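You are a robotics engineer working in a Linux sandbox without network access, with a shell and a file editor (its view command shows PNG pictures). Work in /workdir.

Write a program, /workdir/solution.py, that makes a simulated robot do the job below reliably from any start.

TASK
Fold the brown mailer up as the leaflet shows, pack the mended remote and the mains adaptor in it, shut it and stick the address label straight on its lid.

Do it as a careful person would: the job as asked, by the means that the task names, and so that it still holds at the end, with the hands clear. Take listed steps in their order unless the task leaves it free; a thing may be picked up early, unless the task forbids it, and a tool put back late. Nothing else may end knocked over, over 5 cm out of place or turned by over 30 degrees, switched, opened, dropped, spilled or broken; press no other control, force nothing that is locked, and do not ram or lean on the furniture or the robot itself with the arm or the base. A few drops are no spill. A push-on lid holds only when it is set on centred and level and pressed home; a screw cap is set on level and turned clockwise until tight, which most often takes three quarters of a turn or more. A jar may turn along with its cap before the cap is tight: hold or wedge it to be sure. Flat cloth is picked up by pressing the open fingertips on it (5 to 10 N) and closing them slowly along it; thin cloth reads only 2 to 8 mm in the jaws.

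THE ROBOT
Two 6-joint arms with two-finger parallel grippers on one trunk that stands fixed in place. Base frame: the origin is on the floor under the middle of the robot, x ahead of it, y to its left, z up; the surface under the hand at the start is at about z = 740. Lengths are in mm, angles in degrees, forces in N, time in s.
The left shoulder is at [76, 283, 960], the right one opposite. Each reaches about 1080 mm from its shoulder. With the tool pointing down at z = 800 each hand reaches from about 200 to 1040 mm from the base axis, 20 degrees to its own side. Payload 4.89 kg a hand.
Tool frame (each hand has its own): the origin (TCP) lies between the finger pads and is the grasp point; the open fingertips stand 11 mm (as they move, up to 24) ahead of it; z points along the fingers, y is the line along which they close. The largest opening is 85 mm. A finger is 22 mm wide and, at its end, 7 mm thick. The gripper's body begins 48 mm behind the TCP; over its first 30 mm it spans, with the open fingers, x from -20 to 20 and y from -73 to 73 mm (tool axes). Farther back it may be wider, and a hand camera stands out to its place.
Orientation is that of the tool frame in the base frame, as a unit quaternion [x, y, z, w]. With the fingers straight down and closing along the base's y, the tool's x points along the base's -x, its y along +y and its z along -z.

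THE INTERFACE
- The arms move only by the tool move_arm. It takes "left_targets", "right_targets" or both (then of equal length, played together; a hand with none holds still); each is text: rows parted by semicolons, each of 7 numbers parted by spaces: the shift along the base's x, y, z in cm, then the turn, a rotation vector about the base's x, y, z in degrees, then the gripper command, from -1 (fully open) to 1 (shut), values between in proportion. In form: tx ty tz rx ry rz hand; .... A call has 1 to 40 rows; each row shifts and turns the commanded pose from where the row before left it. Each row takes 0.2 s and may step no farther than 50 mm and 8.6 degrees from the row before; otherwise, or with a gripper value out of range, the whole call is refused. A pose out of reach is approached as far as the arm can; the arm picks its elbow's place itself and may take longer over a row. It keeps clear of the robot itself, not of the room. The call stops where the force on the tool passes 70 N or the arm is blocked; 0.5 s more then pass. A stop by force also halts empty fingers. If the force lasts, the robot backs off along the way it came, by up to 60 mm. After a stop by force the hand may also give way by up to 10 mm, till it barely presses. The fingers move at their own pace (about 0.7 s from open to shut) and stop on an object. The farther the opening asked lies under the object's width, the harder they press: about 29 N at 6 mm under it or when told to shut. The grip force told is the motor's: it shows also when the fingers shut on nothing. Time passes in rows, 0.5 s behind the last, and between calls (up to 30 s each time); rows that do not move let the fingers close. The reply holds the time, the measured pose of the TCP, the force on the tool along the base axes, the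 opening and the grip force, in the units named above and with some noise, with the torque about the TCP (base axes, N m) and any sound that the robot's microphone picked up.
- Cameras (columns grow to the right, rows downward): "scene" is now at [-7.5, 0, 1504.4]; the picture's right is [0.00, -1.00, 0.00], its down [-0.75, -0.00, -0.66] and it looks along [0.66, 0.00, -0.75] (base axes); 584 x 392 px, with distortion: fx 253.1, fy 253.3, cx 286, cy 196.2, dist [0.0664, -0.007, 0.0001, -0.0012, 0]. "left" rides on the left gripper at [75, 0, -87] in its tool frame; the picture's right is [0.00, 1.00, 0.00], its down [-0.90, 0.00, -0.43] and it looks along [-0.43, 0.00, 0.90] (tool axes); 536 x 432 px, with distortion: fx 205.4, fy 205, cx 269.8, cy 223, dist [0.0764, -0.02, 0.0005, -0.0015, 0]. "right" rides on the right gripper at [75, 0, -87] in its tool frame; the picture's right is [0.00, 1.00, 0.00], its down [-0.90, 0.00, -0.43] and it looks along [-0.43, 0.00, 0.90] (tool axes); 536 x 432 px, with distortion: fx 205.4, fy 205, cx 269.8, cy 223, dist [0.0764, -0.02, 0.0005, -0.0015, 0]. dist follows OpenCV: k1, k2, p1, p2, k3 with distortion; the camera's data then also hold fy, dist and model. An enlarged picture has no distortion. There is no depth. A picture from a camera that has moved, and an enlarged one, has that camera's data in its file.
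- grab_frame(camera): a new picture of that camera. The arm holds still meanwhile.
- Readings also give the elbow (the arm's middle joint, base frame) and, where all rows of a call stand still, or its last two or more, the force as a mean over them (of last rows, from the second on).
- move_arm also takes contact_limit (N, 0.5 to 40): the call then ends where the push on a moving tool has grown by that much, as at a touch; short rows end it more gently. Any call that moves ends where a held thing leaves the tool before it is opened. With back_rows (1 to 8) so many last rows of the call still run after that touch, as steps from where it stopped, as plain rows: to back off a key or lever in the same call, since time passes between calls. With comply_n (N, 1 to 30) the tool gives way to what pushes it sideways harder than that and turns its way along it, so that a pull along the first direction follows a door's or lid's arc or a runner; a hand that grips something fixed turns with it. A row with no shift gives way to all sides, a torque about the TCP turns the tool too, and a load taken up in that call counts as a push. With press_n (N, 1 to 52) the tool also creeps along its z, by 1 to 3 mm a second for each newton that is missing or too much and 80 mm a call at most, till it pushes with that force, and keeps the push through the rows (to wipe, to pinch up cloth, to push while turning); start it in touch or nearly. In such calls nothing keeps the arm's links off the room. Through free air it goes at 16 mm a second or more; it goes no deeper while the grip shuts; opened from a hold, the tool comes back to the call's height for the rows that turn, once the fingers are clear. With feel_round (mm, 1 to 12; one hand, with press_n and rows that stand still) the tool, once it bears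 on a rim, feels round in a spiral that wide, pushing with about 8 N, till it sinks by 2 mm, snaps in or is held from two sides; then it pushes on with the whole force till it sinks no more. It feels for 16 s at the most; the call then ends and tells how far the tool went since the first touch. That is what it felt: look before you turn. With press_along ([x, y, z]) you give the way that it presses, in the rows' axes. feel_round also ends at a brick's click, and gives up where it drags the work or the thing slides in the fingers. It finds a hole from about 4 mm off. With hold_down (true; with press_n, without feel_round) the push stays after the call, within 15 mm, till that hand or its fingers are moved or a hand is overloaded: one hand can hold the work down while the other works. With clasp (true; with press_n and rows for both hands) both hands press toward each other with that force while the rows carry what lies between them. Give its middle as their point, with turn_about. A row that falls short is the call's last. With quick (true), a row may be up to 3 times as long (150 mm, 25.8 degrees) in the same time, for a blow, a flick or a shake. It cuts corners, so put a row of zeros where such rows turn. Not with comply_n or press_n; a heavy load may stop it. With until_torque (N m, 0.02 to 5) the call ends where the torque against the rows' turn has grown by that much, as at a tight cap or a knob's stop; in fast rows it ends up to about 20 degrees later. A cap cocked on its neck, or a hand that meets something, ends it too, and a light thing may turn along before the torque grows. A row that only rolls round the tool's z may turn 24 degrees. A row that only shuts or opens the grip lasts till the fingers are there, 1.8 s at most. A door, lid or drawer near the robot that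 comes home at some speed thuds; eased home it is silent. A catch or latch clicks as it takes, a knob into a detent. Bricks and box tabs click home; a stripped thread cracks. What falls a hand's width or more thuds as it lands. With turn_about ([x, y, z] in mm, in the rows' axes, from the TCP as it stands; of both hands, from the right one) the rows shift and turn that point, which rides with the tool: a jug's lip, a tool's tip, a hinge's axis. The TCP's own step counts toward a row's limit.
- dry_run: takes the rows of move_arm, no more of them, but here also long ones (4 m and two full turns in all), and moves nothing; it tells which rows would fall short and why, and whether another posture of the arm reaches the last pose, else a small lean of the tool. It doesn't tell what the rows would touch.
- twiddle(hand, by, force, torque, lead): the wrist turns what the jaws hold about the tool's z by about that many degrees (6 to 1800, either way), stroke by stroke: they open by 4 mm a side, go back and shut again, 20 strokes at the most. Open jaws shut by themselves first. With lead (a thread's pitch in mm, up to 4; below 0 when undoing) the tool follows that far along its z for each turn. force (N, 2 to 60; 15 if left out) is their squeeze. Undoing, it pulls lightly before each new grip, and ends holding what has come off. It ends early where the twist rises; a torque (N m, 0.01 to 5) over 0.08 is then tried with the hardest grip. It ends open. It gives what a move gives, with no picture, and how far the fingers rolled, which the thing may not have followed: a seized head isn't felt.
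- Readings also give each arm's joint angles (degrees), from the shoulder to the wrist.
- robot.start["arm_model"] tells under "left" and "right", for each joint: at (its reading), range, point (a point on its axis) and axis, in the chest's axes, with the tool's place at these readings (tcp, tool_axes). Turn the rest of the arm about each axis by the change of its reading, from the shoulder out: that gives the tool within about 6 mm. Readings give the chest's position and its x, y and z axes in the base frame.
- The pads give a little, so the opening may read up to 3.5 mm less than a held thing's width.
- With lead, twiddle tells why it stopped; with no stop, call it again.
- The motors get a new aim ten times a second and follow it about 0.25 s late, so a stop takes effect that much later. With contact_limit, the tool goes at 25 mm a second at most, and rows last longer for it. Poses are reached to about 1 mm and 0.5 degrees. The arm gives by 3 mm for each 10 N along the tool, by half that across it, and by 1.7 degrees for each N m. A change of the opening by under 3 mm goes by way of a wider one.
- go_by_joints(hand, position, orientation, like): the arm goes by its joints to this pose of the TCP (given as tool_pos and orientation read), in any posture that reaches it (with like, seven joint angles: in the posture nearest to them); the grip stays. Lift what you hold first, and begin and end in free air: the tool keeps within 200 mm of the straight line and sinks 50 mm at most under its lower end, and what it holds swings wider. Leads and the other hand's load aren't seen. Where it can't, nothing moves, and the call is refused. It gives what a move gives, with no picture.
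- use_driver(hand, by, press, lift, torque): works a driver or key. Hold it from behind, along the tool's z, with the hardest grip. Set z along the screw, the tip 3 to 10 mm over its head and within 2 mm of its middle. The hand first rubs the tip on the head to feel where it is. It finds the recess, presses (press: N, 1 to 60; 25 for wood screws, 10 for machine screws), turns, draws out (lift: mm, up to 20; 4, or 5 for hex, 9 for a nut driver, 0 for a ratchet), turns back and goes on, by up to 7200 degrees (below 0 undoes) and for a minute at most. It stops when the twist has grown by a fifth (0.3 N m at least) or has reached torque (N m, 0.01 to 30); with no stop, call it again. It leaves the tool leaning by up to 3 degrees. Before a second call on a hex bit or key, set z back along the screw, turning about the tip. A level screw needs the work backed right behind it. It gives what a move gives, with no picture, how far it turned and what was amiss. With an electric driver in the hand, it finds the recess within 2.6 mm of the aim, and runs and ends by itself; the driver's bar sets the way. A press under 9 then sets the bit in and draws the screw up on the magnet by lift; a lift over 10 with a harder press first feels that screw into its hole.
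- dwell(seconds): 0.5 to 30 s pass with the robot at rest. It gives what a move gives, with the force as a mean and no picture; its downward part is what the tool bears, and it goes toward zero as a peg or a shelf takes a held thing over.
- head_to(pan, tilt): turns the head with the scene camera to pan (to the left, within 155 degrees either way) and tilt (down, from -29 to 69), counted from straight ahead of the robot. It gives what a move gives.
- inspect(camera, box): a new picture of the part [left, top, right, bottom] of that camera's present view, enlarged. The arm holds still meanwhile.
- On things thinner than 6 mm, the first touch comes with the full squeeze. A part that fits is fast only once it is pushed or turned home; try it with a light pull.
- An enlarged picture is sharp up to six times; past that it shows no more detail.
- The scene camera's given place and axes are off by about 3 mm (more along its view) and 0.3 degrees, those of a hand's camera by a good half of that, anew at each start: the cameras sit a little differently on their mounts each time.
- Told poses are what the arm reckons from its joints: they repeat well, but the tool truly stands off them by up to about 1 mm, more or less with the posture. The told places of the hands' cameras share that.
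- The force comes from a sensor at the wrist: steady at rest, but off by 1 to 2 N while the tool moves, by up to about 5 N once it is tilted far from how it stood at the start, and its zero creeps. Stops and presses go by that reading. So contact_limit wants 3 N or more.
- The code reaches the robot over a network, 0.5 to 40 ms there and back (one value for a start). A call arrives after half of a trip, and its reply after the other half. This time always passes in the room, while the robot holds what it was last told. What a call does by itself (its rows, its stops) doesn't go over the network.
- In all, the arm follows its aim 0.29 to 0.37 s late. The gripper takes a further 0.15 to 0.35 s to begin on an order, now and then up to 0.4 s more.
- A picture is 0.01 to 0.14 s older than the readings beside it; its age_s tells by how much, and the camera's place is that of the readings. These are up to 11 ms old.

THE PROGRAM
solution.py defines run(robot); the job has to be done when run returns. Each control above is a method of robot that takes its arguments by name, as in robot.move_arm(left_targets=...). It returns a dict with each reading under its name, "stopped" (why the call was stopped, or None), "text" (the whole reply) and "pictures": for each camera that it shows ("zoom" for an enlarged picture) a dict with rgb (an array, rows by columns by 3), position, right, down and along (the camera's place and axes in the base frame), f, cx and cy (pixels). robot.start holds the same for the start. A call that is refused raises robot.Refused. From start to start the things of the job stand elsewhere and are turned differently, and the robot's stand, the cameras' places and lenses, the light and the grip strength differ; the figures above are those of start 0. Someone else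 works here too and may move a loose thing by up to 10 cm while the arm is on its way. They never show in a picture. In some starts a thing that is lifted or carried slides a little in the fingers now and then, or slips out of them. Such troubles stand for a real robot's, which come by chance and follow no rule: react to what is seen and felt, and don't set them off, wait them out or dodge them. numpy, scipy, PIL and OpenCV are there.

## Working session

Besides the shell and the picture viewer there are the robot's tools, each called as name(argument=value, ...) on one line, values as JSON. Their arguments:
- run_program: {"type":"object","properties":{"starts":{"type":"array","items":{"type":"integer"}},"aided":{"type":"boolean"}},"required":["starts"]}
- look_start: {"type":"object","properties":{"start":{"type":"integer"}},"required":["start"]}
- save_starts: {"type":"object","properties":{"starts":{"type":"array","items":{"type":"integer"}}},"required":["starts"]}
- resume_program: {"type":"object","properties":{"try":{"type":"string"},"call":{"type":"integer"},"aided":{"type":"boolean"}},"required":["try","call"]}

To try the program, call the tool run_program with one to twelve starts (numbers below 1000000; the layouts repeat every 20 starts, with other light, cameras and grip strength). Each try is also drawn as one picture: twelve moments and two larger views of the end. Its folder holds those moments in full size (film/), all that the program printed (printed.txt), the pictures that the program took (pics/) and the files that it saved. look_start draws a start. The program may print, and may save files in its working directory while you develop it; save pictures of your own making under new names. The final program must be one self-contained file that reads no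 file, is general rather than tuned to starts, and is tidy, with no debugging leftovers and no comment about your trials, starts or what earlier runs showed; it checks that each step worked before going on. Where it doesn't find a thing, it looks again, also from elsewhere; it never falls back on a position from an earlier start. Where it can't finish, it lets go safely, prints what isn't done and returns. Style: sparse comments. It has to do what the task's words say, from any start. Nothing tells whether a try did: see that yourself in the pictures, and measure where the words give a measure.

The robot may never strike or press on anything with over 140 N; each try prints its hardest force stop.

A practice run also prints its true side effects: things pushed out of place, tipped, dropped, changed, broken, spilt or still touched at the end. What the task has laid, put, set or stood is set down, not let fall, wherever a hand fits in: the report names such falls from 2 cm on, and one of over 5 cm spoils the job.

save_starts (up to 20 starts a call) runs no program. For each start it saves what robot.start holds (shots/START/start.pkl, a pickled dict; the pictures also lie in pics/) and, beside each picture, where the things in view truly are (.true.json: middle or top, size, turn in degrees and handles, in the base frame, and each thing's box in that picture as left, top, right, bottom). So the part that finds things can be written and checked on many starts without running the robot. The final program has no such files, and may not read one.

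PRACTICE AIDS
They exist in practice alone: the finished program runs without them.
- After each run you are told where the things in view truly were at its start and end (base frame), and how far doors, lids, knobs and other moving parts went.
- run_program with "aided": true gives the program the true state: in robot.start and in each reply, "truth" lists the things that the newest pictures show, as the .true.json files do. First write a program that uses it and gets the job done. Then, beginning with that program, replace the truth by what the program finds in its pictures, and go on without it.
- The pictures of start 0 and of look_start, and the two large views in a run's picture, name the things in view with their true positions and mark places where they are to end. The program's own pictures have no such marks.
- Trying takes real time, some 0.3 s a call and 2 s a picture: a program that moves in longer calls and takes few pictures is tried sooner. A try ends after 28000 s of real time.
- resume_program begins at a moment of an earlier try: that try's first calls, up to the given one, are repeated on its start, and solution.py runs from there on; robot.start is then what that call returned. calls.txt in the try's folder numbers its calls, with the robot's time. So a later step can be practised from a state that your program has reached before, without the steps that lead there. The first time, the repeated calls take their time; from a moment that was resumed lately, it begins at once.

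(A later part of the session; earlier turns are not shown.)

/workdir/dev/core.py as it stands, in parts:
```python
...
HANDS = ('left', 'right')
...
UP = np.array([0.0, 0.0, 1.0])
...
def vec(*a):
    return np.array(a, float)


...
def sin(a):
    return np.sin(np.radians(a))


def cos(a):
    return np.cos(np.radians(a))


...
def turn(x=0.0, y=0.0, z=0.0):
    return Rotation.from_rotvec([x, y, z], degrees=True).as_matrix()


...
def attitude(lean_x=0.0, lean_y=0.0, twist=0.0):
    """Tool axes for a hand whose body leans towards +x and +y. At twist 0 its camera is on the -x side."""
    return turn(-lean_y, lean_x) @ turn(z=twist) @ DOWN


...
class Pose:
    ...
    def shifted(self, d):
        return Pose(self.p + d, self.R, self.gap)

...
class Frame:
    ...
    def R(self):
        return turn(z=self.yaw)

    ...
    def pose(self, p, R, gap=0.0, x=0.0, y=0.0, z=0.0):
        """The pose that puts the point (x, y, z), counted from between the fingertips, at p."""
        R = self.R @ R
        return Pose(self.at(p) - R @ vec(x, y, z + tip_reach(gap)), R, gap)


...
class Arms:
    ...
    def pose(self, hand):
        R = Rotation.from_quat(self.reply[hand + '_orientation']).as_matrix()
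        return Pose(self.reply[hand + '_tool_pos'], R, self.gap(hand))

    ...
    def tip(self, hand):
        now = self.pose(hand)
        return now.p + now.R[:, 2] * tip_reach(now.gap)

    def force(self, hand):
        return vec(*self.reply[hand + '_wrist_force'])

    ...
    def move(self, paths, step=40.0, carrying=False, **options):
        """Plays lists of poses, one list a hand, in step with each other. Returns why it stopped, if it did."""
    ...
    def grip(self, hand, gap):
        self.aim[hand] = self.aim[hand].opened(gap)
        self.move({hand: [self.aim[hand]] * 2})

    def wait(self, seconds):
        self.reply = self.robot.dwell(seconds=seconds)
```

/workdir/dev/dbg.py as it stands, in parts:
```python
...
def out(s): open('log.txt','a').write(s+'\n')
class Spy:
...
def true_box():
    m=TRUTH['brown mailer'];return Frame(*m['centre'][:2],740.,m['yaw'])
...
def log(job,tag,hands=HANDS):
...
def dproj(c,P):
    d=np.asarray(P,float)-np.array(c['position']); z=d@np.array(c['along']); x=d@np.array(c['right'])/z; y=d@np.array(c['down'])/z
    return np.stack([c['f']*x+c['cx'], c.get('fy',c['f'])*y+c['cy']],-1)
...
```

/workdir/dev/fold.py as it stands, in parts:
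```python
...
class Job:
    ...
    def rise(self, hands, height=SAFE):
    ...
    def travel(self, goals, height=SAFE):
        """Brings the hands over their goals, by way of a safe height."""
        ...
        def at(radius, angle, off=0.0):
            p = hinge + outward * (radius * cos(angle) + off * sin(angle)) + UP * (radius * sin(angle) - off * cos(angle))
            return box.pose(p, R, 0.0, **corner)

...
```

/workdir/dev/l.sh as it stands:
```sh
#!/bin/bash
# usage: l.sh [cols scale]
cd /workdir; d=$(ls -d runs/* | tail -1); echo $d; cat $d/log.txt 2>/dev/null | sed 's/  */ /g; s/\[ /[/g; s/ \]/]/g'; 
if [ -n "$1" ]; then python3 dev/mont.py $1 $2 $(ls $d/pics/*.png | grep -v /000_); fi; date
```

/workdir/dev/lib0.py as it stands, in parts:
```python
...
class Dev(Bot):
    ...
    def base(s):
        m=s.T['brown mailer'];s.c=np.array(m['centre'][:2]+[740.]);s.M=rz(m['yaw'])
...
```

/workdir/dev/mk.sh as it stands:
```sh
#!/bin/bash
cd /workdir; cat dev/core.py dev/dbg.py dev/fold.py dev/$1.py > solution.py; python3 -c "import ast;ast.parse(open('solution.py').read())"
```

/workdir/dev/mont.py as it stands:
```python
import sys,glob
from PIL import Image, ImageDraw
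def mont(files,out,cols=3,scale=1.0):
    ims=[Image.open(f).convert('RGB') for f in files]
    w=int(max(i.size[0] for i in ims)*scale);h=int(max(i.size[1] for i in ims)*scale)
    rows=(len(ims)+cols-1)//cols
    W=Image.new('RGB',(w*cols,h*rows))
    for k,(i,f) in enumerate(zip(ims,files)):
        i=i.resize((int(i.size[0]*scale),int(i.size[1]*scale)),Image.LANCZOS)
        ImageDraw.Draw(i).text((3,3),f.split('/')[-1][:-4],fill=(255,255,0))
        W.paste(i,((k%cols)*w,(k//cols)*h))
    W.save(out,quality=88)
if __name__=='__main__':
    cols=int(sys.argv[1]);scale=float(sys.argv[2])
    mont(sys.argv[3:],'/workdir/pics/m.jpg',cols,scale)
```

```bash
cd /workdir; dev/l.sh
```

```text
runs/028_start0
re #1 t386 r[94. 22.7 22.4] F[2 0 24] g14.5 box[0. 0.]+0/0 LbE=-18 LfE=-10 RLidw=90 RWt=66 RbE=90 RfE=90 RiW=108 RoW=90 bW=82 fW=84
 travel 0 enough 25
behind #5 t393 l[-113.3 98. 45.5] F[-1 0 0] r[94. 22.9 22.] F[3 0 24] g14.7 box[0. 0.]+0/0 LLidw=-46 Lid=-82 RWt=71 RiW=104 T=99
fwd #6 t395 l[-111.3 88.4 45.7] F[-2 1 1] r[94. 22.9 22.] F[2 0 24] g14.7 box[0. 0.]+0/0 LLidw=-52 Lid=-78
fwd #7 t396 l[-112.1 82.2 46.2] F[-1 2 0] r[94. 22.9 22.] F[2 -1 24] g14.7 box[0. 0.]+0/0 LbE=-8
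fwd #8 t397 l[-111.7 76.9 46.2] F[-2 2 1] r[94. 22.9 22.] F[3 -1 24] g14.7 box[0. 0.]+0/0 LLidw=-54 LbE=-5 bW=86
fwd #9 t398 l[-111.9 72.1 45.3] F[-1 2 0] r[94.1 22.9 22.] F[2 -1 24] g14.7 box[0. 0.]+0/0 LLidw=-56 LbE=-2 bW=90
fwd #10 t399 l[-112.3 69.2 45.8] F[-2 3 0] r[94. 22.9 22.] F[3 -1 24] g14.7 box[0. 0.]+0/0 LbE=2 bW=91
shut #11 t400 r[94.3 22.9 21.9] F[4 -1 24] g14.0 box[0. 0.]+0/0 LLidw=-50
shut #12 t402 r[95.8 23. 21.6] F[6 -1 26] g9.9 box[-0.8 -1.2]+1/0 LLidw=-57 LbE=-4 RiW=111
down #14 t405 r[94.5 23.2 21.7] F[6 0 31] g14.5 box[-0.8 -1.2]+1/0 LLidw=-54 RiW=107
down #15 t406 r[94.3 22.9 21.4] F[4 -2 35] g14.5 box[-0.8 -1.2]+1/0 
down #16 t407 r[94.2 22.7 21.4] F[5 -1 40] g14.5 box[-0.8 -1.2]+1/0 
down #17 t408 r[94.1 22.5 21.1] F[6 0 46] g14.5 box[-0.8 -1.2]+1/0 
shut #18 t409 r[95. 22.3 20.8] F[7 1 47] g12.4 box[-0.8 -1.2]+1/0 LbE=-2
shut #19 t411 r[95.2 22.3 20.7] F[8 0 47] g12.4 box[-0.8 -1.2]+1/0 
 !#20 right hand out of reach, approached as far as the arm can: row 1 (row 1: the arm can't take that pose from this posture; short by 0.0 mm and 3.0 degrees)
open #20 t413 l[-111.6 68.5 45.2] F[-2 0 0] r[96. 21.4 22.6] F[3 0 2] g30.4 box[-0.8 -1.2]+1/0 RWt=60
up #21 t415 l[-111.4 68.5 44.8] F[-1 0 0] r[95.5 22.1 145.2] F[1 0 -1] g30.4 box[14. -14.6]+1/0 LLidw=-18 LbE=-4 RWt=35 RbE=87 RfE=86 RiW=80 RoW=56 bW=80
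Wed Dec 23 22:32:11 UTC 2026
```

```bash
cd /workdir
cat > dev/e9.py <<'E'
def zoomcam(job,h,p,rad):
    c=job.arms.robot.grab_frame(camera=h)['pictures'][h];P=job.box.at(p);q=dproj(c,P);k=c['f']*rad/((P-c['position'])@np.array(c['along']))
    job.arms.robot.inspect(camera=h,box=[int(q[0]-k*1.24),int(q[1]-k),int(q[0]+k*1.24),int(q[1]+k)])
def run(robot):
    job=Job(Spy(robot));a=job.arms;job.box=b=true_box()
    job.rise(HANDS,150)
    job.travel({'left':b.pose((-200,0,200),attitude(0,0,90))},150)
    g=b.pose((94,30,8),attitude(0,0,90),85)
    job.travel({'right':g},100);a.move({'right':g});zoomcam(job,'right',(94,-31,3),30)
    g=b.pose((236,30,8),attitude(0,0,90),85)
    job.travel({'right':g},30);a.move({'right':g});zoomcam(job,'right',(236,-31,3),30)
E
dev/mk.sh e9
```

```text
(no output)
```

resume_program(try="010_start0", call=5, aided=true)

```text
start 0: the program ran to its end; ended at 18 s after 11 calls; force stops 0; side effects: none; picture: runs/029_start0/film.png
truly, at the start (base frame, mm): brown mailer middle [606.0, 53.0, 741.0], turned -104.0 degrees; mended remote middle [622.0, 327.0, 748.0], turned -84.0 degrees; brown mailer inside top [610.0, 52.0, 743.0], turned -104.0 degrees; mains adaptor middle [760.0, 282.0, 751.0], turned -24.0 degrees; address label middle [665.0, -315.0, 815.0], turned -101.0 degrees; brown mailer right inner wall middle [556.0, -146.0, 741.0], turned to 0.0 degrees (shut 90.0, open 0.0); brown mailer right wall top middle [565.0, -111.0, 741.0], turned to 0.0 degrees (shut 90.0, open 0.0); brown mailer right outer wall middle [573.0, -77.0, 741.0], turned to -0.0 degrees (shut 90.0, open 0.0); brown mailer right back ear middle [663.0, -89.0, 741.0], turned to 0.0 degrees (shut 90.0, open 0.0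); label feeder middle [701.0, -322.0, 777.0], turned -101.0 degrees; brown mailer right front ear middle [488.0, -45.0, 741.0], turned to -0.0 degrees (shut 90.0, open 0.0); brown mailer right lid wing middle [755.0, -101.0, 741.0], turned to 0.0 degrees (shut 90.0, open 0.0); brown mailer left front ear middle [548.0, 195.0, 741.0], turned to -0.0 degrees (shut 90.0, open 0.0); brown mailer left inner wall middle [655.0, 252.0, 741.0], turned to 0.0 degrees (shut 90.0, open 0.0); brown mailer back wall middle [695.0, 31.0, 741.0], turned to -0.0 degrees (shut 90.0, open 0.0); brown mailer left wall top middle [647.0, 217.0, 741.0], turned to 0.0 degrees (shut 90.0, open 0.0)
truly, at the end (base frame, mm): brown mailer middle [584.0, 42.0, 741.0], turned -101.0 degrees; mended remote middle [622.0, 327.0, 748.0], turned -84.0 degrees; brown mailer inside top [588.0, 41.0, 743.0], turned -101.0 degrees; mains adaptor middle [760.0, 282.0, 751.0], turned -24.0 degrees; brown mailer right inner wall middle [546.0, -159.0, 742.0], turned to 0.0 degrees (shut 90.0, open 0.0); brown mailer right wall top middle [552.0, -125.0, 742.0], turned to 0.0 degrees (shut 90.0, open 0.0); brown mailer right outer wall middle [559.0, -89.0, 742.0], turned to 0.0 degrees (shut 90.0, open 0.0); brown mailer right back ear middle [649.0, -97.0, 742.0], turned to 0.2 degrees (shut 90.0, open 0.0); brown mailer right front ear middle [472.0, -63.0, 742.0], turned to 0.0 degrees (shut 90.0, open 0.0); label feeder middle [701.0, -322.0, 777.0], turned -101.0 degrees; brown mailer right lid wing middle [741.0, -104.0, 742.0], turned to 0.1 degrees (shut 90.0, open 0.0); brown mailer left inner wall middle [622.0, 243.0, 742.0], turned to 0.0 degrees (shut 90.0, open 0.0); brown mailer left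 wall top middle [616.0, 208.0, 742.0], turned to 0.0 degrees (shut 90.0, open 0.0); brown mailer left outer wall middle [609.0, 173.0, 742.0], turned to 0.1 degrees (shut 90.0, open 0.0); brown mailer back wall middle [674.0, 24.0, 741.0], turned to 0.0 degrees (shut 90.0, open 0.0); brown mailer left back ear middle [696.0, 146.0, 742.0], turned to 0.0 degrees (shut 90.0, open 0.0)
truly, parts that move: brown mailer right inner wall turns from 90 (shut) to 0 (open) degrees: 0 at the start, 0 to 0 on the way, 0 at the end; brown mailer right wall top turns from 90 (shut) to 0 (open) degrees: 0 at the start, 0 to 0 on the way, 0 at the end; brown mailer right outer wall turns from 90 (shut) to 0 (open) degrees: -0 at the start, -0 to -0 on the way, 0 at the end; brown mailer right back ear turns from 90 (shut) to 0 (open) degrees: 0 at the start, 0 to 0.2 on the way, 0.2 at the end; brown mailer right front ear turns from 90 (shut) to 0 (open) degrees: -0 at the start, -0 to -0 on the way, 0 at the end; brown mailer right lid wing turns from 90 (shut) to 0 (open) degrees: 0 at the start, 0 to 0.1 on the way, 0.1 at the end; brown mailer left front ear turns from 90 (shut) to 0 (open) degrees: -0 at the start, -0 to -0 on the way, 0 at the end; brown mailer left inner wall turns from 90 (shut) to 0 (open) degrees: 0 at the start, 0 to 0 on the way, 0 at the end
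```

```bash
cd /workdir; dev/l.sh 2 1
```

```text
runs/029_start0
 travel 0 enough 25
 travel 0 enough 25
 travel 0 enough 25
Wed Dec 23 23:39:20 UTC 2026
```

View /workdir/pics/m.jpg

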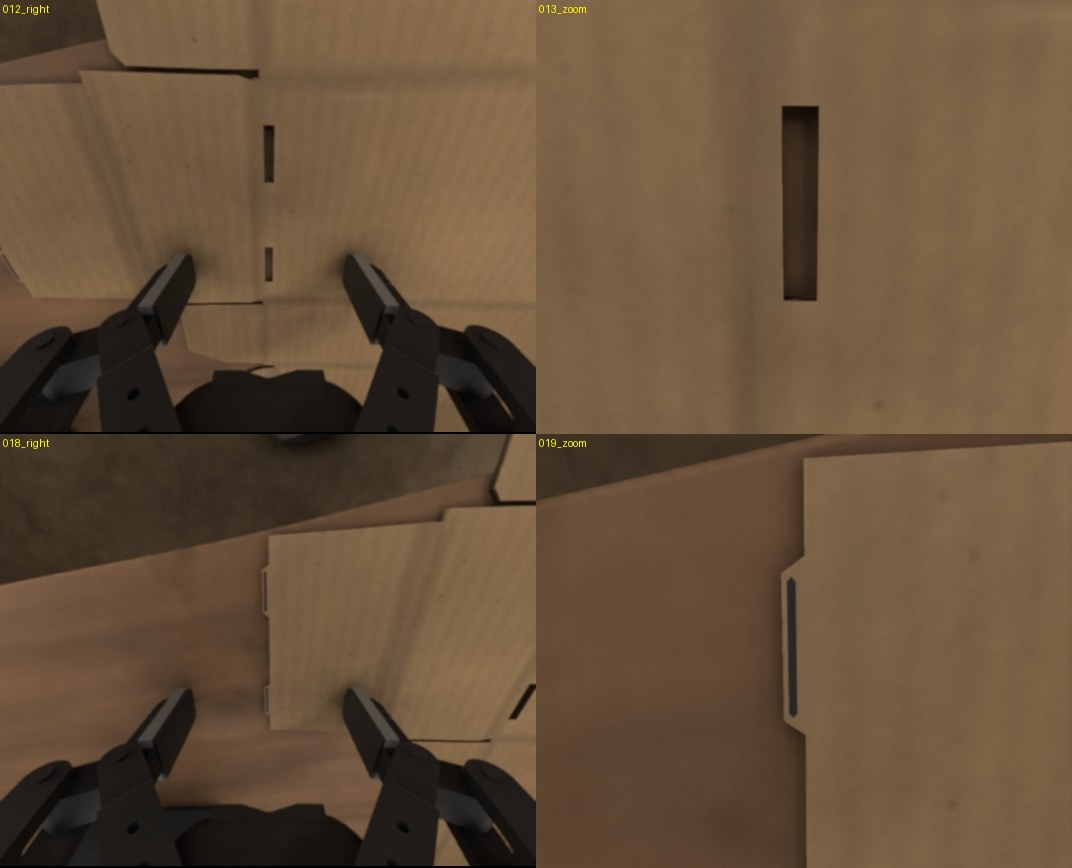

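```bash
cd /workdir; cat >> dev/dbg.py <<'E'
def snd(a):
    for l in a.reply['text'].split('\n'):
        if 'click' in l or 'sound' in l or 'heard' in l: out('   SOUND '+l[:200])
def tab(job,s='R'):
    o,t,i=[ANG[s+k][0] for k in('oW','Wt','iW')]
    p=vec(100.9,1.5)+64.9*vec(cos(o),sin(o))+6.8*vec(cos(o+t),sin(o+t))+63.8*vec(cos(o+t+i),sin(o+t+i))
    out('     o%.1f t%.1f i%.1f bead %s'%(o,t,i,p));snd(job.arms)
def zoomcam(job,h,p,rad):
    c=job.arms.robot.grab_frame(camera=h)['pictures'][h];P=job.box.at(p);q=dproj(c,P);k=c['f']*rad/((P-c['position'])@np.array(c['along']))
    job.arms.robot.inspect(camera=h,box=[int(q[0]-k*1.24),int(q[1]-k),int(q[0]+k*1.24),int(q[1]+k)])
E
cat > dev/e9.py <<'E'
def run(robot):
    job=Job(Spy(robot));a=job.arms;job.box=b=true_box()
    a.aim['left'].gap=0;a.aim['right'].gap=16
    job.holder='left',a.tip('left')
    try:
        a.aim['right']=a.aim['right'].shifted(-UP*7)
        a.move({'right':[a.aim['right']]*8});log(job,'re',['right']);tab(job)
        for g in (14,13,12,11.3,10.6,10,9,11,12):
            a.grip('right',g);a.wait(1.5);log(job,'g%s'%g,['right']);tab(job)
        zoomcam(job,'left',(92,25,5),40)
        a.grip('right',30);log(job,'open');tab(job)
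    except Trouble as e: out(str(e))
    job.rise(['right'],150);log(job,'up');tab(job)
E
dev/mk.sh e9
```

```text
(no output)
```

resume_program(try="027_start0", call=188, aided=true)

```text
start 0: the program ran to its end; ended at 421 s after 23 calls; force stops 0; side effects: px mailer is still touched; picture: runs/030_start0/film.png
truly, at the start (base frame, mm): brown mailer middle [606.0, 53.0, 741.0], turned -104.0 degrees; mended remote middle [622.0, 327.0, 748.0], turned -84.0 degrees; brown mailer inside top [610.0, 52.0, 743.0], turned -104.0 degrees; mains adaptor middle [760.0, 282.0, 751.0], turned -24.0 degrees; address label middle [665.0, -315.0, 815.0], turned -101.0 degrees; brown mailer right inner wall middle [556.0, -146.0, 741.0], turned to 0.0 degrees (shut 90.0, open 0.0); brown mailer right wall top middle [565.0, -111.0, 741.0], turned to 0.0 degrees (shut 90.0, open 0.0); brown mailer right outer wall middle [573.0, -77.0, 741.0], turned to -0.0 degrees (shut 90.0, open 0.0); brown mailer right back ear middle [663.0, -89.0, 741.0], turned to 0.0 degrees (shut 90.0, open 0.0); label feeder middle [701.0, -322.0, 777.0], turned -101.0 degrees; brown mailer right front ear middle [488.0, -45.0, 741.0], turned to -0.0 degrees (shut 90.0, open 0.0); brown mailer right lid wing middle [755.0, -101.0, 741.0], turned to 0.0 degrees (shut 90.0, open 0.0); brown mailer left front ear middle [548.0, 195.0, 741.0], turned to -0.0 degrees (shut 90.0, open 0.0); brown mailer left inner wall middle [655.0, 252.0, 741.0], turned to 0.0 degrees (shut 90.0, open 0.0); brown mailer back wall middle [695.0, 31.0, 741.0], turned to -0.0 degrees (shut 90.0, open 0.0); brown mailer left wall top middle [647.0, 217.0, 741.0], turned to 0.0 degrees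 (shut 90.0, open 0.0)
truly, at the end (base frame, mm): brown mailer middle [587.0, 42.0, 741.0], turned -101.0 degrees; mended remote middle [622.0, 327.0, 748.0], turned -84.0 degrees; brown mailer inside top [591.0, 41.0, 743.0], turned -101.0 degrees; address label middle [665.0, -315.0, 815.0], turned -101.0 degrees; brown mailer front wall middle [526.0, 54.0, 774.0], turned to 84.5 degrees (shut 90.0, open 0.0); brown mailer back wall middle [650.0, 30.0, 774.0], turned to 80.6 degrees (shut 90.0, open 0.0); brown mailer right inner wall middle [566.0, -66.0, 807.0], turned to 79.0 degrees (shut 90.0, open 0.0); brown mailer left outer wall middle [612.0, 173.0, 742.0], turned to 0.4 degrees (shut 90.0, open 0.0); brown mailer left front ear middle [544.0, 176.0, 772.0], turned to -9.8 degrees (shut 90.0, open 0.0); brown mailer left back ear middle [680.0, 149.0, 771.0], turned to -17.9 degrees (shut 90.0, open 0.0); brown mailer right wall top middle [561.0, -97.0, 796.0], turned to 35.1 degrees (shut 90.0, open 0.0); brown mailer right lid wing middle [684.0, -67.0, 848.0], turned to 90.2 degrees (shut 90.0, open 0.0); brown mailer right back ear middle [606.0, -63.0, 777.0], turned to 85.2 degrees (shut 90.0, open 0.0); brown mailer left wall top middle [618.0, 209.0, 742.0], turned to -0.1 degrees (shut 90.0, open 0.0); brown mailer right front ear middle [534.0, -48.0, 775.0], turned to 88.4 degrees (shut 90.0, open 0.0); brown mailer right outer wall middle [564.0, -77.0, 767.0], turned to 51.6 degrees (shut 90.0, open 0.0)
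truly, parts that move: brown mailer right inner wall turns from 90 (shut) to 0 (open) degrees: 0 at the start, 0 to 117 on the way, 79 at the end; brown mailer right wall top turns from 90 (shut) to 0 (open) degrees: 0 at the start, 0 to 71.4 on the way, 35.1 at the end; brown mailer right outer wall turns from 90 (shut) to 0 (open) degrees: -0 at the start, -0 to 90.4 on the way, 51.6 at the end; brown mailer right back ear turns from 90 (shut) to 0 (open) degrees: 0 at the start, 0 to 90 on the way, 85.2 at the end; brown mailer right front ear turns from 90 (shut) to 0 (open) degrees: -0 at the start, -0 to 90 on the way, 88.4 at the end; brown mailer right lid wing turns from 90 (shut) to 0 (open) degrees: 0 at the start, 0 to 90.2 on the way, 90.2 at the end; brown mailer left front ear turns from 90 (shut) to 0 (open) degrees: -0 at the start, -9.8 to -0 on the way, -9.8 at the end; brown mailer left inner wall turns from 90 (shut) to 0 (open) degrees: 0 at the start, 0 to 0 on the way, 0 at the end
```

```bash
cd /workdir; dev/l.sh 2 1
```

```text
runs/030_start0
re #1 t386 r[93.7 22.5 22.2] F[1 0 24] g16.1 box[0. 0.]+0/0 LbE=-18 LfE=-10 RLidw=90 RWt=68 RbE=90 RfE=90 RiW=105 RoW=90 bW=82 fW=84
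 o90.0 t67.7 i105.3 bead [86.8 5.7]
g14 #3 t390 r[93.7 22.7 21.9] F[2 -1 25] g15.6 box[0. 0.]+0/0 RWt=71 RiW=102
 o89.9 t71.3 i102.1 bead [87.1 5.2]
g13 #5 t394 r[93.9 22.7 21.9] F[3 0 23] g15.2 box[0. 0.]+0/0 
 o89.9 t71.3 i102.3 bead [87.4 5.2]
g12 #7 t397 r[94.2 22.8 21.9] F[4 1 24] g14.7 box[0. 0.]+0/0 
 o89.6 t71.4 i102.8 bead [88. 5.2]
g11.3 #9 t401 r[94.5 23.1 22.] F[2 -1 25] g14.5 box[0. 0.]+0/0 
 o89.5 t71.2 i103.2 bead [88.3 5.2]
g10.6 #11 t404 r[94.8 23.1 22.] F[4 0 23] g14.0 box[0. 0.]+0/0 RiW=104
 o89.6 t70.6 i104.5 bead [89.1 5.2]
g10 #13 t407 r[94.9 23.1 22.] F[5 0 25] g13.6 box[0. 0.]+0/0 
 o89.6 t70.4 i105.0 bead [89.4 5.2]
g9 #15 t410 r[95.7 23.3 21.8] F[5 0 27] g12.4 box[0. 0.]+0/0 RWt=70 RiW=107
 o89.7 t69.7 i107.1 bead [91. 5.1]
g11 #17 t415 r[96.3 23. 22.9] F[2 -1 2] g10.8 box[0. 0.]+0/0 RWt=62 RiW=116
 o90.3 t61.8 i116.5 bead [93. 5.8]
g12 #19 t418 r[96.5 23. 22.9] F[2 -1 2] g12.0 box[0. 0.]+0/0 
 o90.3 t60.8 i117.0 bead [92.5 5.9]
open #22 t420 l[-29.5 0.3 6.1] F[-4 -1 27] r[96.4 22.6 23.9] F[3 1 4] g29.9 box[0. 0.]+0/0 RWt=59 RiW=109
 o90.4 t58.8 i109.0 bead [81.6 7.4]
up #23 t421 l[-29.5 0.3 6.1] F[-4 -1 27] r[94.9 22.9 146.6] F[2 0 -1] g29.9 box[0. 0.]+0/0 RWt=35 RbE=85 RiW=79 RoW=52 bW=81
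 o51.6 t35.1 i79.0 bead [79.8 74.9]
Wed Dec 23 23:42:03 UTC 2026
```

```bash
cd /workdir; cat > dev/e9.py <<'E'
def run(robot):
    job=Job(Spy(robot));a=job.arms;job.box=b=true_box()
    a.aim['left'].gap=0;a.aim['right'].gap=10
    job.holder='left',a.tip('left')
    try:
        a.grip('right',9.5);log(job,'g',['right']);tab(job)
        for k in range(8):
            a.move({'right':[a.aim['right'].shifted(-UP*2)]*4});log(job,'dn',['right']);tab(job)
            if a.force('right')[2]>45: break
        zoomcam(job,'left',(92,25,5),40)
        a.grip('right',30);log(job,'open');tab(job)
    except Trouble as e: out(str(e))
    job.rise(['right'],150);log(job,'up');tab(job)
E
dev/mk.sh e9; tail -12 runs/030_start0/calls.txt | tr '\n' ';'
```

```text
200 404.8 s move_arm;201 406.8 s dwell;202 408.3 s move_arm;203 410.3 s dwell;204 412.7 s move_arm;205 414.7 s dwell;206 416.3 s move_arm;207 418.3 s dwell;208 418.3 s grab_frame;209 418.3 s inspect;210 419.9 s move_arm;211 421.3 s move_arm;
```

resume_program(try="030_start0", call=205, aided=true)

```text
start 0: the program ran to its end; ended at 428 s after 10 calls; force stops 0; side effects: px mailer is still touched; picture: runs/031_start0/film.png
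truly, at the start (base frame, mm): brown mailer middle [606.0, 53.0, 741.0], turned -104.0 degrees; mended remote middle [622.0, 327.0, 748.0], turned -84.0 degrees; brown mailer inside top [610.0, 52.0, 743.0], turned -104.0 degrees; mains adaptor middle [760.0, 282.0, 751.0], turned -24.0 degrees; address label middle [665.0, -315.0, 815.0], turned -101.0 degrees; brown mailer right inner wall middle [556.0, -146.0, 741.0], turned to 0.0 degrees (shut 90.0, open 0.0); brown mailer right wall top middle [565.0, -111.0, 741.0], turned to 0.0 degrees (shut 90.0, open 0.0); brown mailer right outer wall middle [573.0, -77.0, 741.0], turned to -0.0 degrees (shut 90.0, open 0.0); brown mailer right back ear middle [663.0, -89.0, 741.0], turned to 0.0 degrees (shut 90.0, open 0.0); label feeder middle [701.0, -322.0, 777.0], turned -101.0 degrees; brown mailer right front ear middle [488.0, -45.0, 741.0], turned to -0.0 degrees (shut 90.0, open 0.0); brown mailer right lid wing middle [755.0, -101.0, 741.0], turned to 0.0 degrees (shut 90.0, open 0.0); brown mailer left front ear middle [548.0, 195.0, 741.0], turned to -0.0 degrees (shut 90.0, open 0.0); brown mailer left inner wall middle [655.0, 252.0, 741.0], turned to 0.0 degrees (shut 90.0, open 0.0); brown mailer back wall middle [695.0, 31.0, 741.0], turned to -0.0 degrees (shut 90.0, open 0.0); brown mailer left wall top middle [647.0, 217.0, 741.0], turned to 0.0 degrees (shut 90.0, open 0.0)
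truly, at the end (base frame, mm): brown mailer middle [587.0, 42.0, 741.0], turned -101.0 degrees; mended remote middle [622.0, 327.0, 748.0], turned -84.0 degrees; brown mailer inside top [591.0, 42.0, 743.0], turned -101.0 degrees; address label middle [665.0, -315.0, 815.0], turned -101.0 degrees; brown mailer front wall middle [526.0, 54.0, 774.0], turned to 84.4 degrees (shut 90.0, open 0.0); brown mailer back wall middle [650.0, 30.0, 774.0], turned to 80.6 degrees (shut 90.0, open 0.0); brown mailer right inner wall middle [566.0, -66.0, 807.0], turned to 79.4 degrees (shut 90.0, open 0.0); brown mailer left outer wall middle [611.0, 173.0, 742.0], turned to 0.3 degrees (shut 90.0, open 0.0); brown mailer left front ear middle [544.0, 176.0, 772.0], turned to -9.8 degrees (shut 90.0, open 0.0); brown mailer left back ear middle [680.0, 149.0, 771.0], turned to -17.9 degrees (shut 90.0, open 0.0); brown mailer right wall top middle [561.0, -97.0, 796.0], turned to 35.1 degrees (shut 90.0, open 0.0); brown mailer right lid wing middle [684.0, -67.0, 848.0], turned to 90.2 degrees (shut 90.0, open 0.0); brown mailer right back ear middle [606.0, -63.0, 777.0], turned to 85.2 degrees (shut 90.0, open 0.0); brown mailer right front ear middle [533.0, -48.0, 775.0], turned to 88.4 degrees (shut 90.0, open 0.0); brown mailer right outer wall middle [564.0, -77.0, 767.0], turned to 51.6 degrees (shut 90.0, open 0.0); brown mailer left wall top middle [618.0, 209.0, 742.0], turned to -0.1 degrees (shut 90.0, open 0.0)
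truly, parts that move: brown mailer right inner wall turns from 90 (shut) to 0 (open) degrees: 0 at the start, 0 to 117.9 on the way, 79.4 at the end; brown mailer right wall top turns from 90 (shut) to 0 (open) degrees: 0 at the start, 0 to 71.4 on the way, 35.1 at the end; brown mailer right outer wall turns from 90 (shut) to 0 (open) degrees: -0 at the start, -0 to 90.4 on the way, 51.6 at the end; brown mailer right back ear turns from 90 (shut) to 0 (open) degrees: 0 at the start, 0 to 90 on the way, 85.2 at the end; brown mailer right front ear turns from 90 (shut) to 0 (open) degrees: -0 at the start, -0 to 90 on the way, 88.4 at the end; brown mailer right lid wing turns from 90 (shut) to 0 (open) degrees: 0 at the start, 0 to 90.2 on the way, 90.2 at the end; brown mailer left front ear turns from 90 (shut) to 0 (open) degrees: -0 at the start, -9.8 to -0 on the way, -9.8 at the end; brown mailer left inner wall turns from 90 (shut) to 0 (open) degrees: 0 at the start, 0 to 0 on the way, 0 at the end
```

```bash
cd /workdir; dev/l.sh 2 1
```

```text
runs/031_start0
g #1 t416 r[96.5 23.1 23.1] F[2 -1 2] g9.9 box[0. 0.]+0/0 LbE=-18 LfE=-10 RLidw=90 RWt=61 RbE=90 RfE=90 RiW=118 RoW=90 bW=82 fW=84
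 o90.3 t60.9 i117.9 bead [93.6 5.9]
dn #2 t418 r[95.9 23.5 21.8] F[5 2 28] g12.0 box[0. 0.]+0/0 RWt=69 RiW=108
 o89.9 t69.4 i107.6 bead [91.2 5.1]
dn #3 t420 r[96. 23.4 21.8] F[9 2 34] g12.0 box[0. 0.]+0/0 
 o90.0 t69.4 i107.7 bead [91.3 5.1]
dn #4 t421 r[95.9 23.4 21.8] F[9 2 37] g12.0 box[0. 0.]+0/0 
 o90.0 t69.5 i107.7 bead [91.4 5.1]
dn #5 t422 r[95.9 23.4 21.8] F[9 2 43] g12.0 box[0. 0.]+0/0 
 o90.0 t69.5 i107.8 bead [91.5 5.1]
dn #6 t424 r[95.9 23.5 21.7] F[10 1 48] g11.5 box[0. 0.]+0/0 
 o90.0 t69.6 i107.8 bead [91.6 5.]
open #9 t426 l[-29.6 0.3 6.1] F[-5 0 26] r[97.1 22.4 23.] F[2 1 2] g29.9 box[0. 0.]+0/0 RWt=60
 o90.4 t59.6 i108.7 bead [82.1 7.2]
up #10 t428 l[-29.5 0.3 6.1] F[-4 0 25] r[94.9 22.7 139.6] F[2 0 -2] g29.9 box[0. 0.]+0/0 RWt=35 RbE=85 RfE=88 RiW=79 RoW=52 bW=81
 o51.6 t35.1 i79.4 bead [79.7 74.5]
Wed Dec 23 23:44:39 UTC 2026
```

View /workdir/pics/m.jpg

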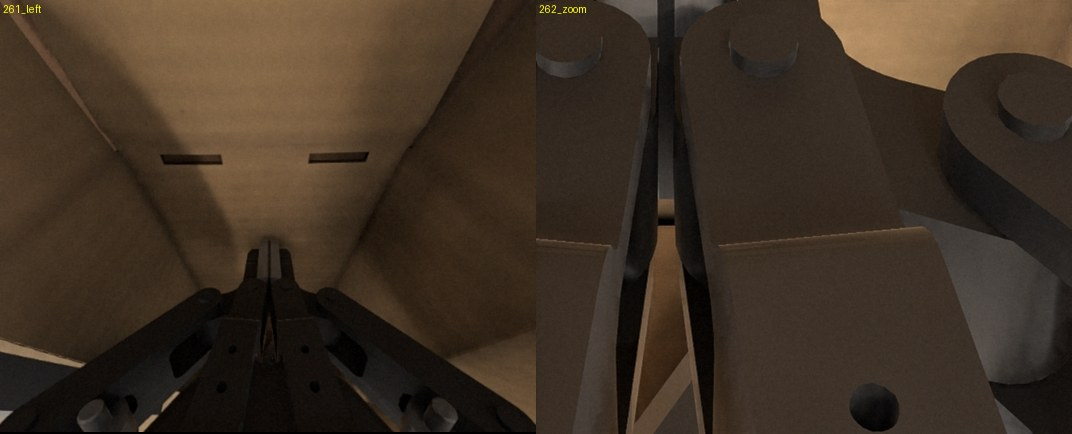

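```bash
cd /workdir; cat > dev/e9.py <<'E'
def run(robot):
    job=Job(Spy(robot));a=job.arms;job.box=b=true_box()
    a.aim['left'].gap=0;a.aim['right'].gap=16
    job.holder='left',a.tip('left')
    try:
        a.aim['right']=a.aim['right'].shifted(-UP*6)
        a.move({'right':[a.aim['right']]*12});log(job,'re',['right']);tab(job)
        c=b.at((96,0,69));base=a.aim['right']
        for k in range(3,25,2):
            Q=turn(*(b.R@vec(0,-k,0)))
            a.move({'right':[Pose(c+Q@(base.p-c),Q@base.R,16)]*4});log(job,'roll%d'%k,['right']);tab(job)
            if ANG['RWt'][0]>85: break
        a.grip('right',30);log(job,'open');tab(job)
    except Trouble as e: out(str(e))
    job.rise(['right'],150);log(job,'up');tab(job)
E
dev/mk.sh e9
```

```text
(no output)
```

resume_program(try="027_start0", call=188, aided=true)

```text
start 0: the program crashed; ended at 406 s after 14 calls; force stops 1, the hardest at 70 N; side effects: px mailer is still touched; px mailer right inner is still touched; picture: runs/032_start0/film.png
truly, at the start (base frame, mm): brown mailer middle [606.0, 53.0, 741.0], turned -104.0 degrees; mended remote middle [622.0, 327.0, 748.0], turned -84.0 degrees; brown mailer inside top [610.0, 52.0, 743.0], turned -104.0 degrees; mains adaptor middle [760.0, 282.0, 751.0], turned -24.0 degrees; address label middle [665.0, -315.0, 815.0], turned -101.0 degrees; brown mailer right inner wall middle [556.0, -146.0, 741.0], turned to 0.0 degrees (shut 90.0, open 0.0); brown mailer right wall top middle [565.0, -111.0, 741.0], turned to 0.0 degrees (shut 90.0, open 0.0); brown mailer right outer wall middle [573.0, -77.0, 741.0], turned to -0.0 degrees (shut 90.0, open 0.0); brown mailer right back ear middle [663.0, -89.0, 741.0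], turned to 0.0 degrees (shut 90.0, open 0.0); label feeder middle [701.0, -322.0, 777.0], turned -101.0 degrees; brown mailer right front ear middle [488.0, -45.0, 741.0], turned to -0.0 degrees (shut 90.0, open 0.0); brown mailer right lid wing middle [755.0, -101.0, 741.0], turned to 0.0 degrees (shut 90.0, open 0.0); brown mailer left front ear middle [548.0, 195.0, 741.0], turned to -0.0 degrees (shut 90.0, open 0.0); brown mailer left inner wall middle [655.0, 252.0, 741.0], turned to 0.0 degrees (shut 90.0, open 0.0); brown mailer back wall middle [695.0, 31.0, 741.0], turned to -0.0 degrees (shut 90.0, open 0.0); brown mailer left wall top middle [647.0, 217.0, 741.0], turned to 0.0 degrees (shut 90.0, open 0.0)
truly, at the end (base frame, mm): brown mailer middle [584.0, 31.0, 742.0], turned -102.0 degrees; mended remote middle [622.0, 327.0, 748.0], turned -84.0 degrees; brown mailer inside top [587.0, 30.0, 743.0], turned -102.0 degrees; address label middle [665.0, -315.0, 815.0], turned -101.0 degrees; brown mailer right wall top middle [561.0, -72.0, 809.0], turned to 36.0 degrees (shut 90.0, open 0.0); brown mailer right inner wall middle [567.0, -45.0, 793.0], turned to 96.5 degrees (shut 90.0, open 0.0); brown mailer right outer wall middle [561.0, -71.0, 774.0], turned to 84.9 degrees (shut 90.0, open 0.0); brown mailer right back ear middle [598.0, -73.0, 775.0], turned to 88.6 degrees (shut 90.0, open 0.0); brown mailer right front ear middle [528.0, -57.0, 775.0], turned to 88.7 degrees (shut 90.0, open 0.0); brown mailer front wall middle [523.0, 44.0, 774.0], turned to 84.4 degrees (shut 90.0, open 0.0); brown mailer back wall middle [645.0, 17.0, 774.0], turned to 83.6 degrees (shut 90.0, open 0.0); brown mailer left outer wall middle [612.0,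 161.0, 742.0], turned to 0.2 degrees (shut 90.0, open 0.0); brown mailer left front ear middle [545.0, 165.0, 772.0], turned to -9.8 degrees (shut 90.0, open 0.0); brown mailer right lid wing middle [671.0, -80.0, 852.0], turned to 90.1 degrees (shut 90.0, open 0.0); brown mailer left back ear middle [679.0, 135.0, 772.0], turned to -17.9 degrees (shut 90.0, open 0.0); brown mailer left wall top middle [620.0, 196.0, 742.0], turned to -0.3 degrees (shut 90.0, open 0.0)
truly, parts that move: brown mailer right inner wall turns from 90 (shut) to 0 (open) degrees: 0 at the start, 0 to 113 on the way, 96.5 at the end; brown mailer right wall top turns from 90 (shut) to 0 (open) degrees: 0 at the start, 0 to 80.6 on the way, 36 at the end; brown mailer right outer wall turns from 90 (shut) to 0 (open) degrees: -0 at the start, -0 to 90.5 on the way, 84.9 at the end; brown mailer right back ear turns from 90 (shut) to 0 (open) degrees: 0 at the start, 0 to 91.4 on the way, 88.6 at the end; brown mailer right front ear turns from 90 (shut) to 0 (open) degrees: -0 at the start, -0 to 91.4 on the way, 88.7 at the end; brown mailer right lid wing turns from 90 (shut) to 0 (open) degrees: 0 at the start, 0 to 90.2 on the way, 90.1 at the end; brown mailer left front ear turns from 90 (shut) to 0 (open) degrees: -0 at the start, -9.8 to -0 on the way, -9.8 at the end; brown mailer left inner wall turns from 90 (shut) to 0 (open) degrees: 0 at the start, 0 to 0 on the way, 0 at the end
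Traceback (most recent call last):
  File "solution.py", line 554, in run
    job.rise(['right'],150);log(job,'up');tab(job)
    ~~~~~~~~^^^^^^^^^^^^^^^
  File "solution.py", line 312, in rise
    self.arms.move(paths)
    ~~~~~~~~~~~~~~^^^^^^^
  File "solution.py", line 209, in move
    raise Trouble('a hand ran into something')
<run_path>.Trouble: a hand ran into something
```

```bash
cd /workdir; dev/l.sh
```

```text
runs/032_start0
re #1 t387 r[93.6 22.6 22.] F[1 -1 24] g16.1 box[0. 0.]+0/0 LbE=-18 LfE=-10 RLidw=90 RWt=70 RbE=90 RfE=90 RiW=103 RoW=90 bW=83 fW=84
 o90.0 t70.0 i103.1 bead [86.8 5.4]
roll3 #2 t389 r[95.3 22.9 22.1] F[-2 2 23] g17.2 box[0. 0.]+0/0 
 o90.1 t70.4 i103.9 bead [88.2 5.2]
roll5 #3 t390 r[95.7 22.8 22.2] F[-4 2 23] g17.7 box[0. 0.]+0/0 RiW=105
 o90.4 t69.7 i104.6 bead [88.2 5.2]
roll7 #4 t392 r[97.7 22.9 22.6] F[-5 1 24] g17.9 box[0. 0.]+0/0 RWt=69 RbE=91 RfE=91 RiW=108
 o90.5 t68.6 i107.6 bead [90.3 5.1]
roll9 #5 t393 r[99.3 23. 22.7] F[-4 2 23] g17.9 box[0. 0.]+0/0 RiW=110
 o90.4 t68.8 i109.6 bead [92.8 5.]
roll11 #6 t394 r[101. 23.2 22.3] F[-8 2 23] g18.4 box[0. 0.]+0/0 RWt=75 RbE=90 RfE=90 RiW=105
 o90.1 t75.2 i105.0 bead [94.5 4.3]
 !#7 heard: click, click
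roll13 #7 t396 r[101.2 23.2 22.1] F[-9 0 20] g19.1 box[0. 0.]+0/0 RWt=80 RiW=101
 o90.4 t79.6 i100.8 bead [94.6 3.8]
 SOUND heard: click, click
roll15 #8 t398 r[101.7 23.2 22.3] F[-11 0 18] g20.0 box[0. 0.]+0/0 
 o90.4 t79.8 i100.5 bead [94.5 3.8]
roll17 #9 t400 r[101.8 22.8 22.6] F[-17 2 16] g20.5 box[1. 0.2]+0/0 
 o90.4 t80.1 i100.3 bead [94.6 3.7]
roll19 #10 t401 r[102.8 21.9 22.9] F[-17 -1 16] g21.6 box[2.2 -0.6]+0/0 
 o90.4 t80.2 i100.2 bead [94.6 3.7]
roll21 #11 t402 r[103.4 21.5 23.] F[-19 -2 16] g22.3 box[3.1 -0.4]-1/0 
 o90.4 t80.2 i100.2 bead [94.6 3.7]
roll23 #12 t404 r[104.3 21.3 23.4] F[-19 -4 14] g23.9 box[3.1 -0.4]-1/0 
 o90.4 t80.2 i100.2 bead [94.6 3.7]
open #13 t405 l[-26.3 0.9 6.4] F[7 2 27] r[109.9 20.3 23.4] F[-12 -4 18] g32.4 box[3.1 -0.4]-1/0 
 o89.7 t80.6 i99.8 bead [94.6 3.7]
 !STOP #14 stopped in row 4 (left hand): the force on the tool passed its limit at 70 N (the readings are from after the stop); the commanded pose is now the mea
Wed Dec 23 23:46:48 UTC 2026
```

```bash
cd /workdir
cat > dev/e9.py <<'E'
def run(robot):
    job=Job(Spy(robot));a=job.arms;job.box=b=true_box()
    a.aim['left'].gap=0;a.aim['right'].gap=19
    job.holder='left',a.tip('left')
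    try:
        a.aim['right']=a.aim['right'].shifted(-UP*6)
        c=b.at((96,0,69));base=a.aim['right']
        Q=turn(*(b.R@vec(0,9,0)))
        a.move({'right':[Pose(c+Q@(base.p-c),Q@base.R,19)]*6});log(job,'back',['right']);tab(job)
        a.grip('right',30);log(job,'open');tab(job)
        for k in range(6):
            a.move({'right':[a.aim['right'].shifted(UP*2.5)]*2});log(job,'up',['right']);tab(job)
        a.wait(5);tab(job)
        a.move({'right':a.aim['right'].shifted(UP*60+b.R@vec(0,-30,0))});log(job,'up');tab(job)
    except Trouble as e: out(str(e))
E
dev/mk.sh e9
```

```text
(no output)
```

resume_program(try="032_start0", call=195, aided=true)

```text
start 0: the program ran to its end; ended at 413 s after 10 calls; force stops 0; side effects: px mailer is still touched; picture: runs/033_start0/film.png
truly, at the start (base frame, mm): brown mailer middle [606.0, 53.0, 741.0], turned -104.0 degrees; mended remote middle [622.0, 327.0, 748.0], turned -84.0 degrees; brown mailer inside top [610.0, 52.0, 743.0], turned -104.0 degrees; mains adaptor middle [760.0, 282.0, 751.0], turned -24.0 degrees; address label middle [665.0, -315.0, 815.0], turned -101.0 degrees; brown mailer right inner wall middle [556.0, -146.0, 741.0], turned to 0.0 degrees (shut 90.0, open 0.0); brown mailer right wall top middle [565.0, -111.0, 741.0], turned to 0.0 degrees (shut 90.0, open 0.0); brown mailer right outer wall middle [573.0, -77.0, 741.0], turned to -0.0 degrees (shut 90.0, open 0.0); brown mailer right back ear middle [663.0, -89.0, 741.0], turned to 0.0 degrees (shut 90.0, open 0.0); label feeder middle [701.0, -322.0, 777.0], turned -101.0 degrees; brown mailer right front ear middle [488.0, -45.0, 741.0], turned to -0.0 degrees (shut 90.0, open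 0.0); brown mailer right lid wing middle [755.0, -101.0, 741.0], turned to 0.0 degrees (shut 90.0, open 0.0); brown mailer left front ear middle [548.0, 195.0, 741.0], turned to -0.0 degrees (shut 90.0, open 0.0); brown mailer left inner wall middle [655.0, 252.0, 741.0], turned to 0.0 degrees (shut 90.0, open 0.0); brown mailer back wall middle [695.0, 31.0, 741.0], turned to -0.0 degrees (shut 90.0, open 0.0); brown mailer left wall top middle [647.0, 217.0, 741.0], turned to 0.0 degrees (shut 90.0, open 0.0)
truly, at the end (base frame, mm): brown mailer middle [587.0, 42.0, 741.0], turned -101.0 degrees; mended remote middle [622.0, 327.0, 748.0], turned -84.0 degrees; mains adaptor middle [760.0, 282.0, 751.0], turned -24.0 degrees; address label middle [665.0, -315.0, 815.0], turned -101.0 degrees; brown mailer right wall top middle [568.0, -54.0, 807.0], turned to 78.5 degrees (shut 90.0, open 0.0); brown mailer right front ear middle [533.0, -47.0, 775.0], turned to 89.5 degrees (shut 90.0, open 0.0); brown mailer back wall middle [648.0, 30.0, 774.0], turned to 83.6 degrees (shut 90.0, open 0.0); brown mailer right inner wall middle [569.0, -50.0, 776.0], turned to 100.8 degrees (shut 90.0, open 0.0); brown mailer front wall middle [526.0, 54.0, 774.0], turned to 84.4 degrees (shut 90.0, open 0.0); brown mailer right outer wall middle [568.0, -57.0, 774.0], turned to 89.6 degrees (shut 90.0, open 0.0); brown mailer right back ear middle [604.0, -61.0, 775.0], turned to 89.5 degrees (shut 90.0, open 0.0); brown mailer left outer wall middle [612.0, 173.0, 742.0], turned to 0.4 degrees (shut 90.0, open 0.0); brown mailer left front ear middle [545.0, 175.0, 772.0], turned to -9.8 degrees (shut 90.0, open 0.0); brown mailer left back ear middle [679.0, 149.0, 772.0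], turned to -17.9 degrees (shut 90.0, open 0.0); brown mailer right lid wing middle [678.0, -67.0, 851.0], turned to 90.2 degrees (shut 90.0, open 0.0); brown mailer left wall top middle [619.0, 208.0, 742.0], turned to -0.1 degrees (shut 90.0, open 0.0)
truly, parts that move: brown mailer right inner wall turns from 90 (shut) to 0 (open) degrees: 0 at the start, 0 to 113 on the way, 100.8 at the end; brown mailer right wall top turns from 90 (shut) to 0 (open) degrees: 0 at the start, 0 to 79.7 on the way, 78.5 at the end; brown mailer right outer wall turns from 90 (shut) to 0 (open) degrees: -0 at the start, -0 to 90.5 on the way, 89.6 at the end; brown mailer right back ear turns from 90 (shut) to 0 (open) degrees: 0 at the start, 0 to 91.4 on the way, 89.5 at the end; brown mailer right front ear turns from 90 (shut) to 0 (open) degrees: -0 at the start, -0 to 91.4 on the way, 89.5 at the end; brown mailer right lid wing turns from 90 (shut) to 0 (open) degrees: 0 at the start, 0 to 90.2 on the way, 90.2 at the end; brown mailer left front ear turns from 90 (shut) to 0 (open) degrees: -0 at the start, -9.8 to -0 on the way, -9.8 at the end; brown mailer left inner wall turns from 90 (shut) to 0 (open) degrees: 0 at the start, 0 to 0 on the way, 0 at the end
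```

```bash
cd /workdir; dev/l.sh
```

```text
runs/033_start0
back #1 t398 r[97. 22.8 21.5] F[-1 0 19] g18.9 box[0. 0.]+0/0 LbE=-18 LfE=-10 RLidw=90 RWt=80 RbE=90 RfE=90 RiW=101 RoW=90 bW=84 fW=84
 o89.7 t79.7 i100.6 bead [94.6 3.8]
open #2 t400 l[-29.3 0.4 6.1] F[-3 0 28] r[97.3 22.3 22.4] F[3 -2 1] g29.9 box[0. 0.]+0/0 
 o89.6 t78.5 i100.7 bead [93.4 4.]
up #3 t401 r[97.1 23. 22.5] F[-1 1 14] g29.9 box[0. 0.]+0/0 
 o89.6 t78.8 i100.7 bead [93.7 4.]
up #4 t402 r[97.1 23.1 22.7] F[-1 2 10] g29.9 box[0. 0.]+0/0 
 o89.6 t78.8 i100.7 bead [93.7 4.]
up #5 t403 r[97.3 23.2 23.1] F[-1 2 5] g29.9 box[0. 0.]+0/0 
 o89.6 t78.6 i100.7 bead [93.5 4.]
up #6 t404 r[97.9 22.9 23.9] F[0 1 0] g29.9 box[0. 0.]+0/0 
 o89.6 t78.5 i100.7 bead [93.4 4.]
up #7 t405 r[97.9 22.8 26.4] F[2 0 0] g29.9 box[0. 0.]+0/0 
 o89.6 t78.5 i100.7 bead [93.4 4.]
up #8 t406 r[97.9 23.2 28.9] F[2 0 -1] g29.9 box[0. 0.]+0/0 
 o89.6 t78.5 i100.7 bead [93.4 4.]
 o89.6 t78.5 i100.8 bead [93.5 4.]
up #10 t413 l[-29.1 0.4 6.1] F[-4 0 25] r[98.6 -7.1 88.4] F[2 1 -2] g29.9 box[0. 0.]+0/0 
 o89.6 t78.5 i100.8 bead [93.5 4.]
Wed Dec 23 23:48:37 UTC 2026
```

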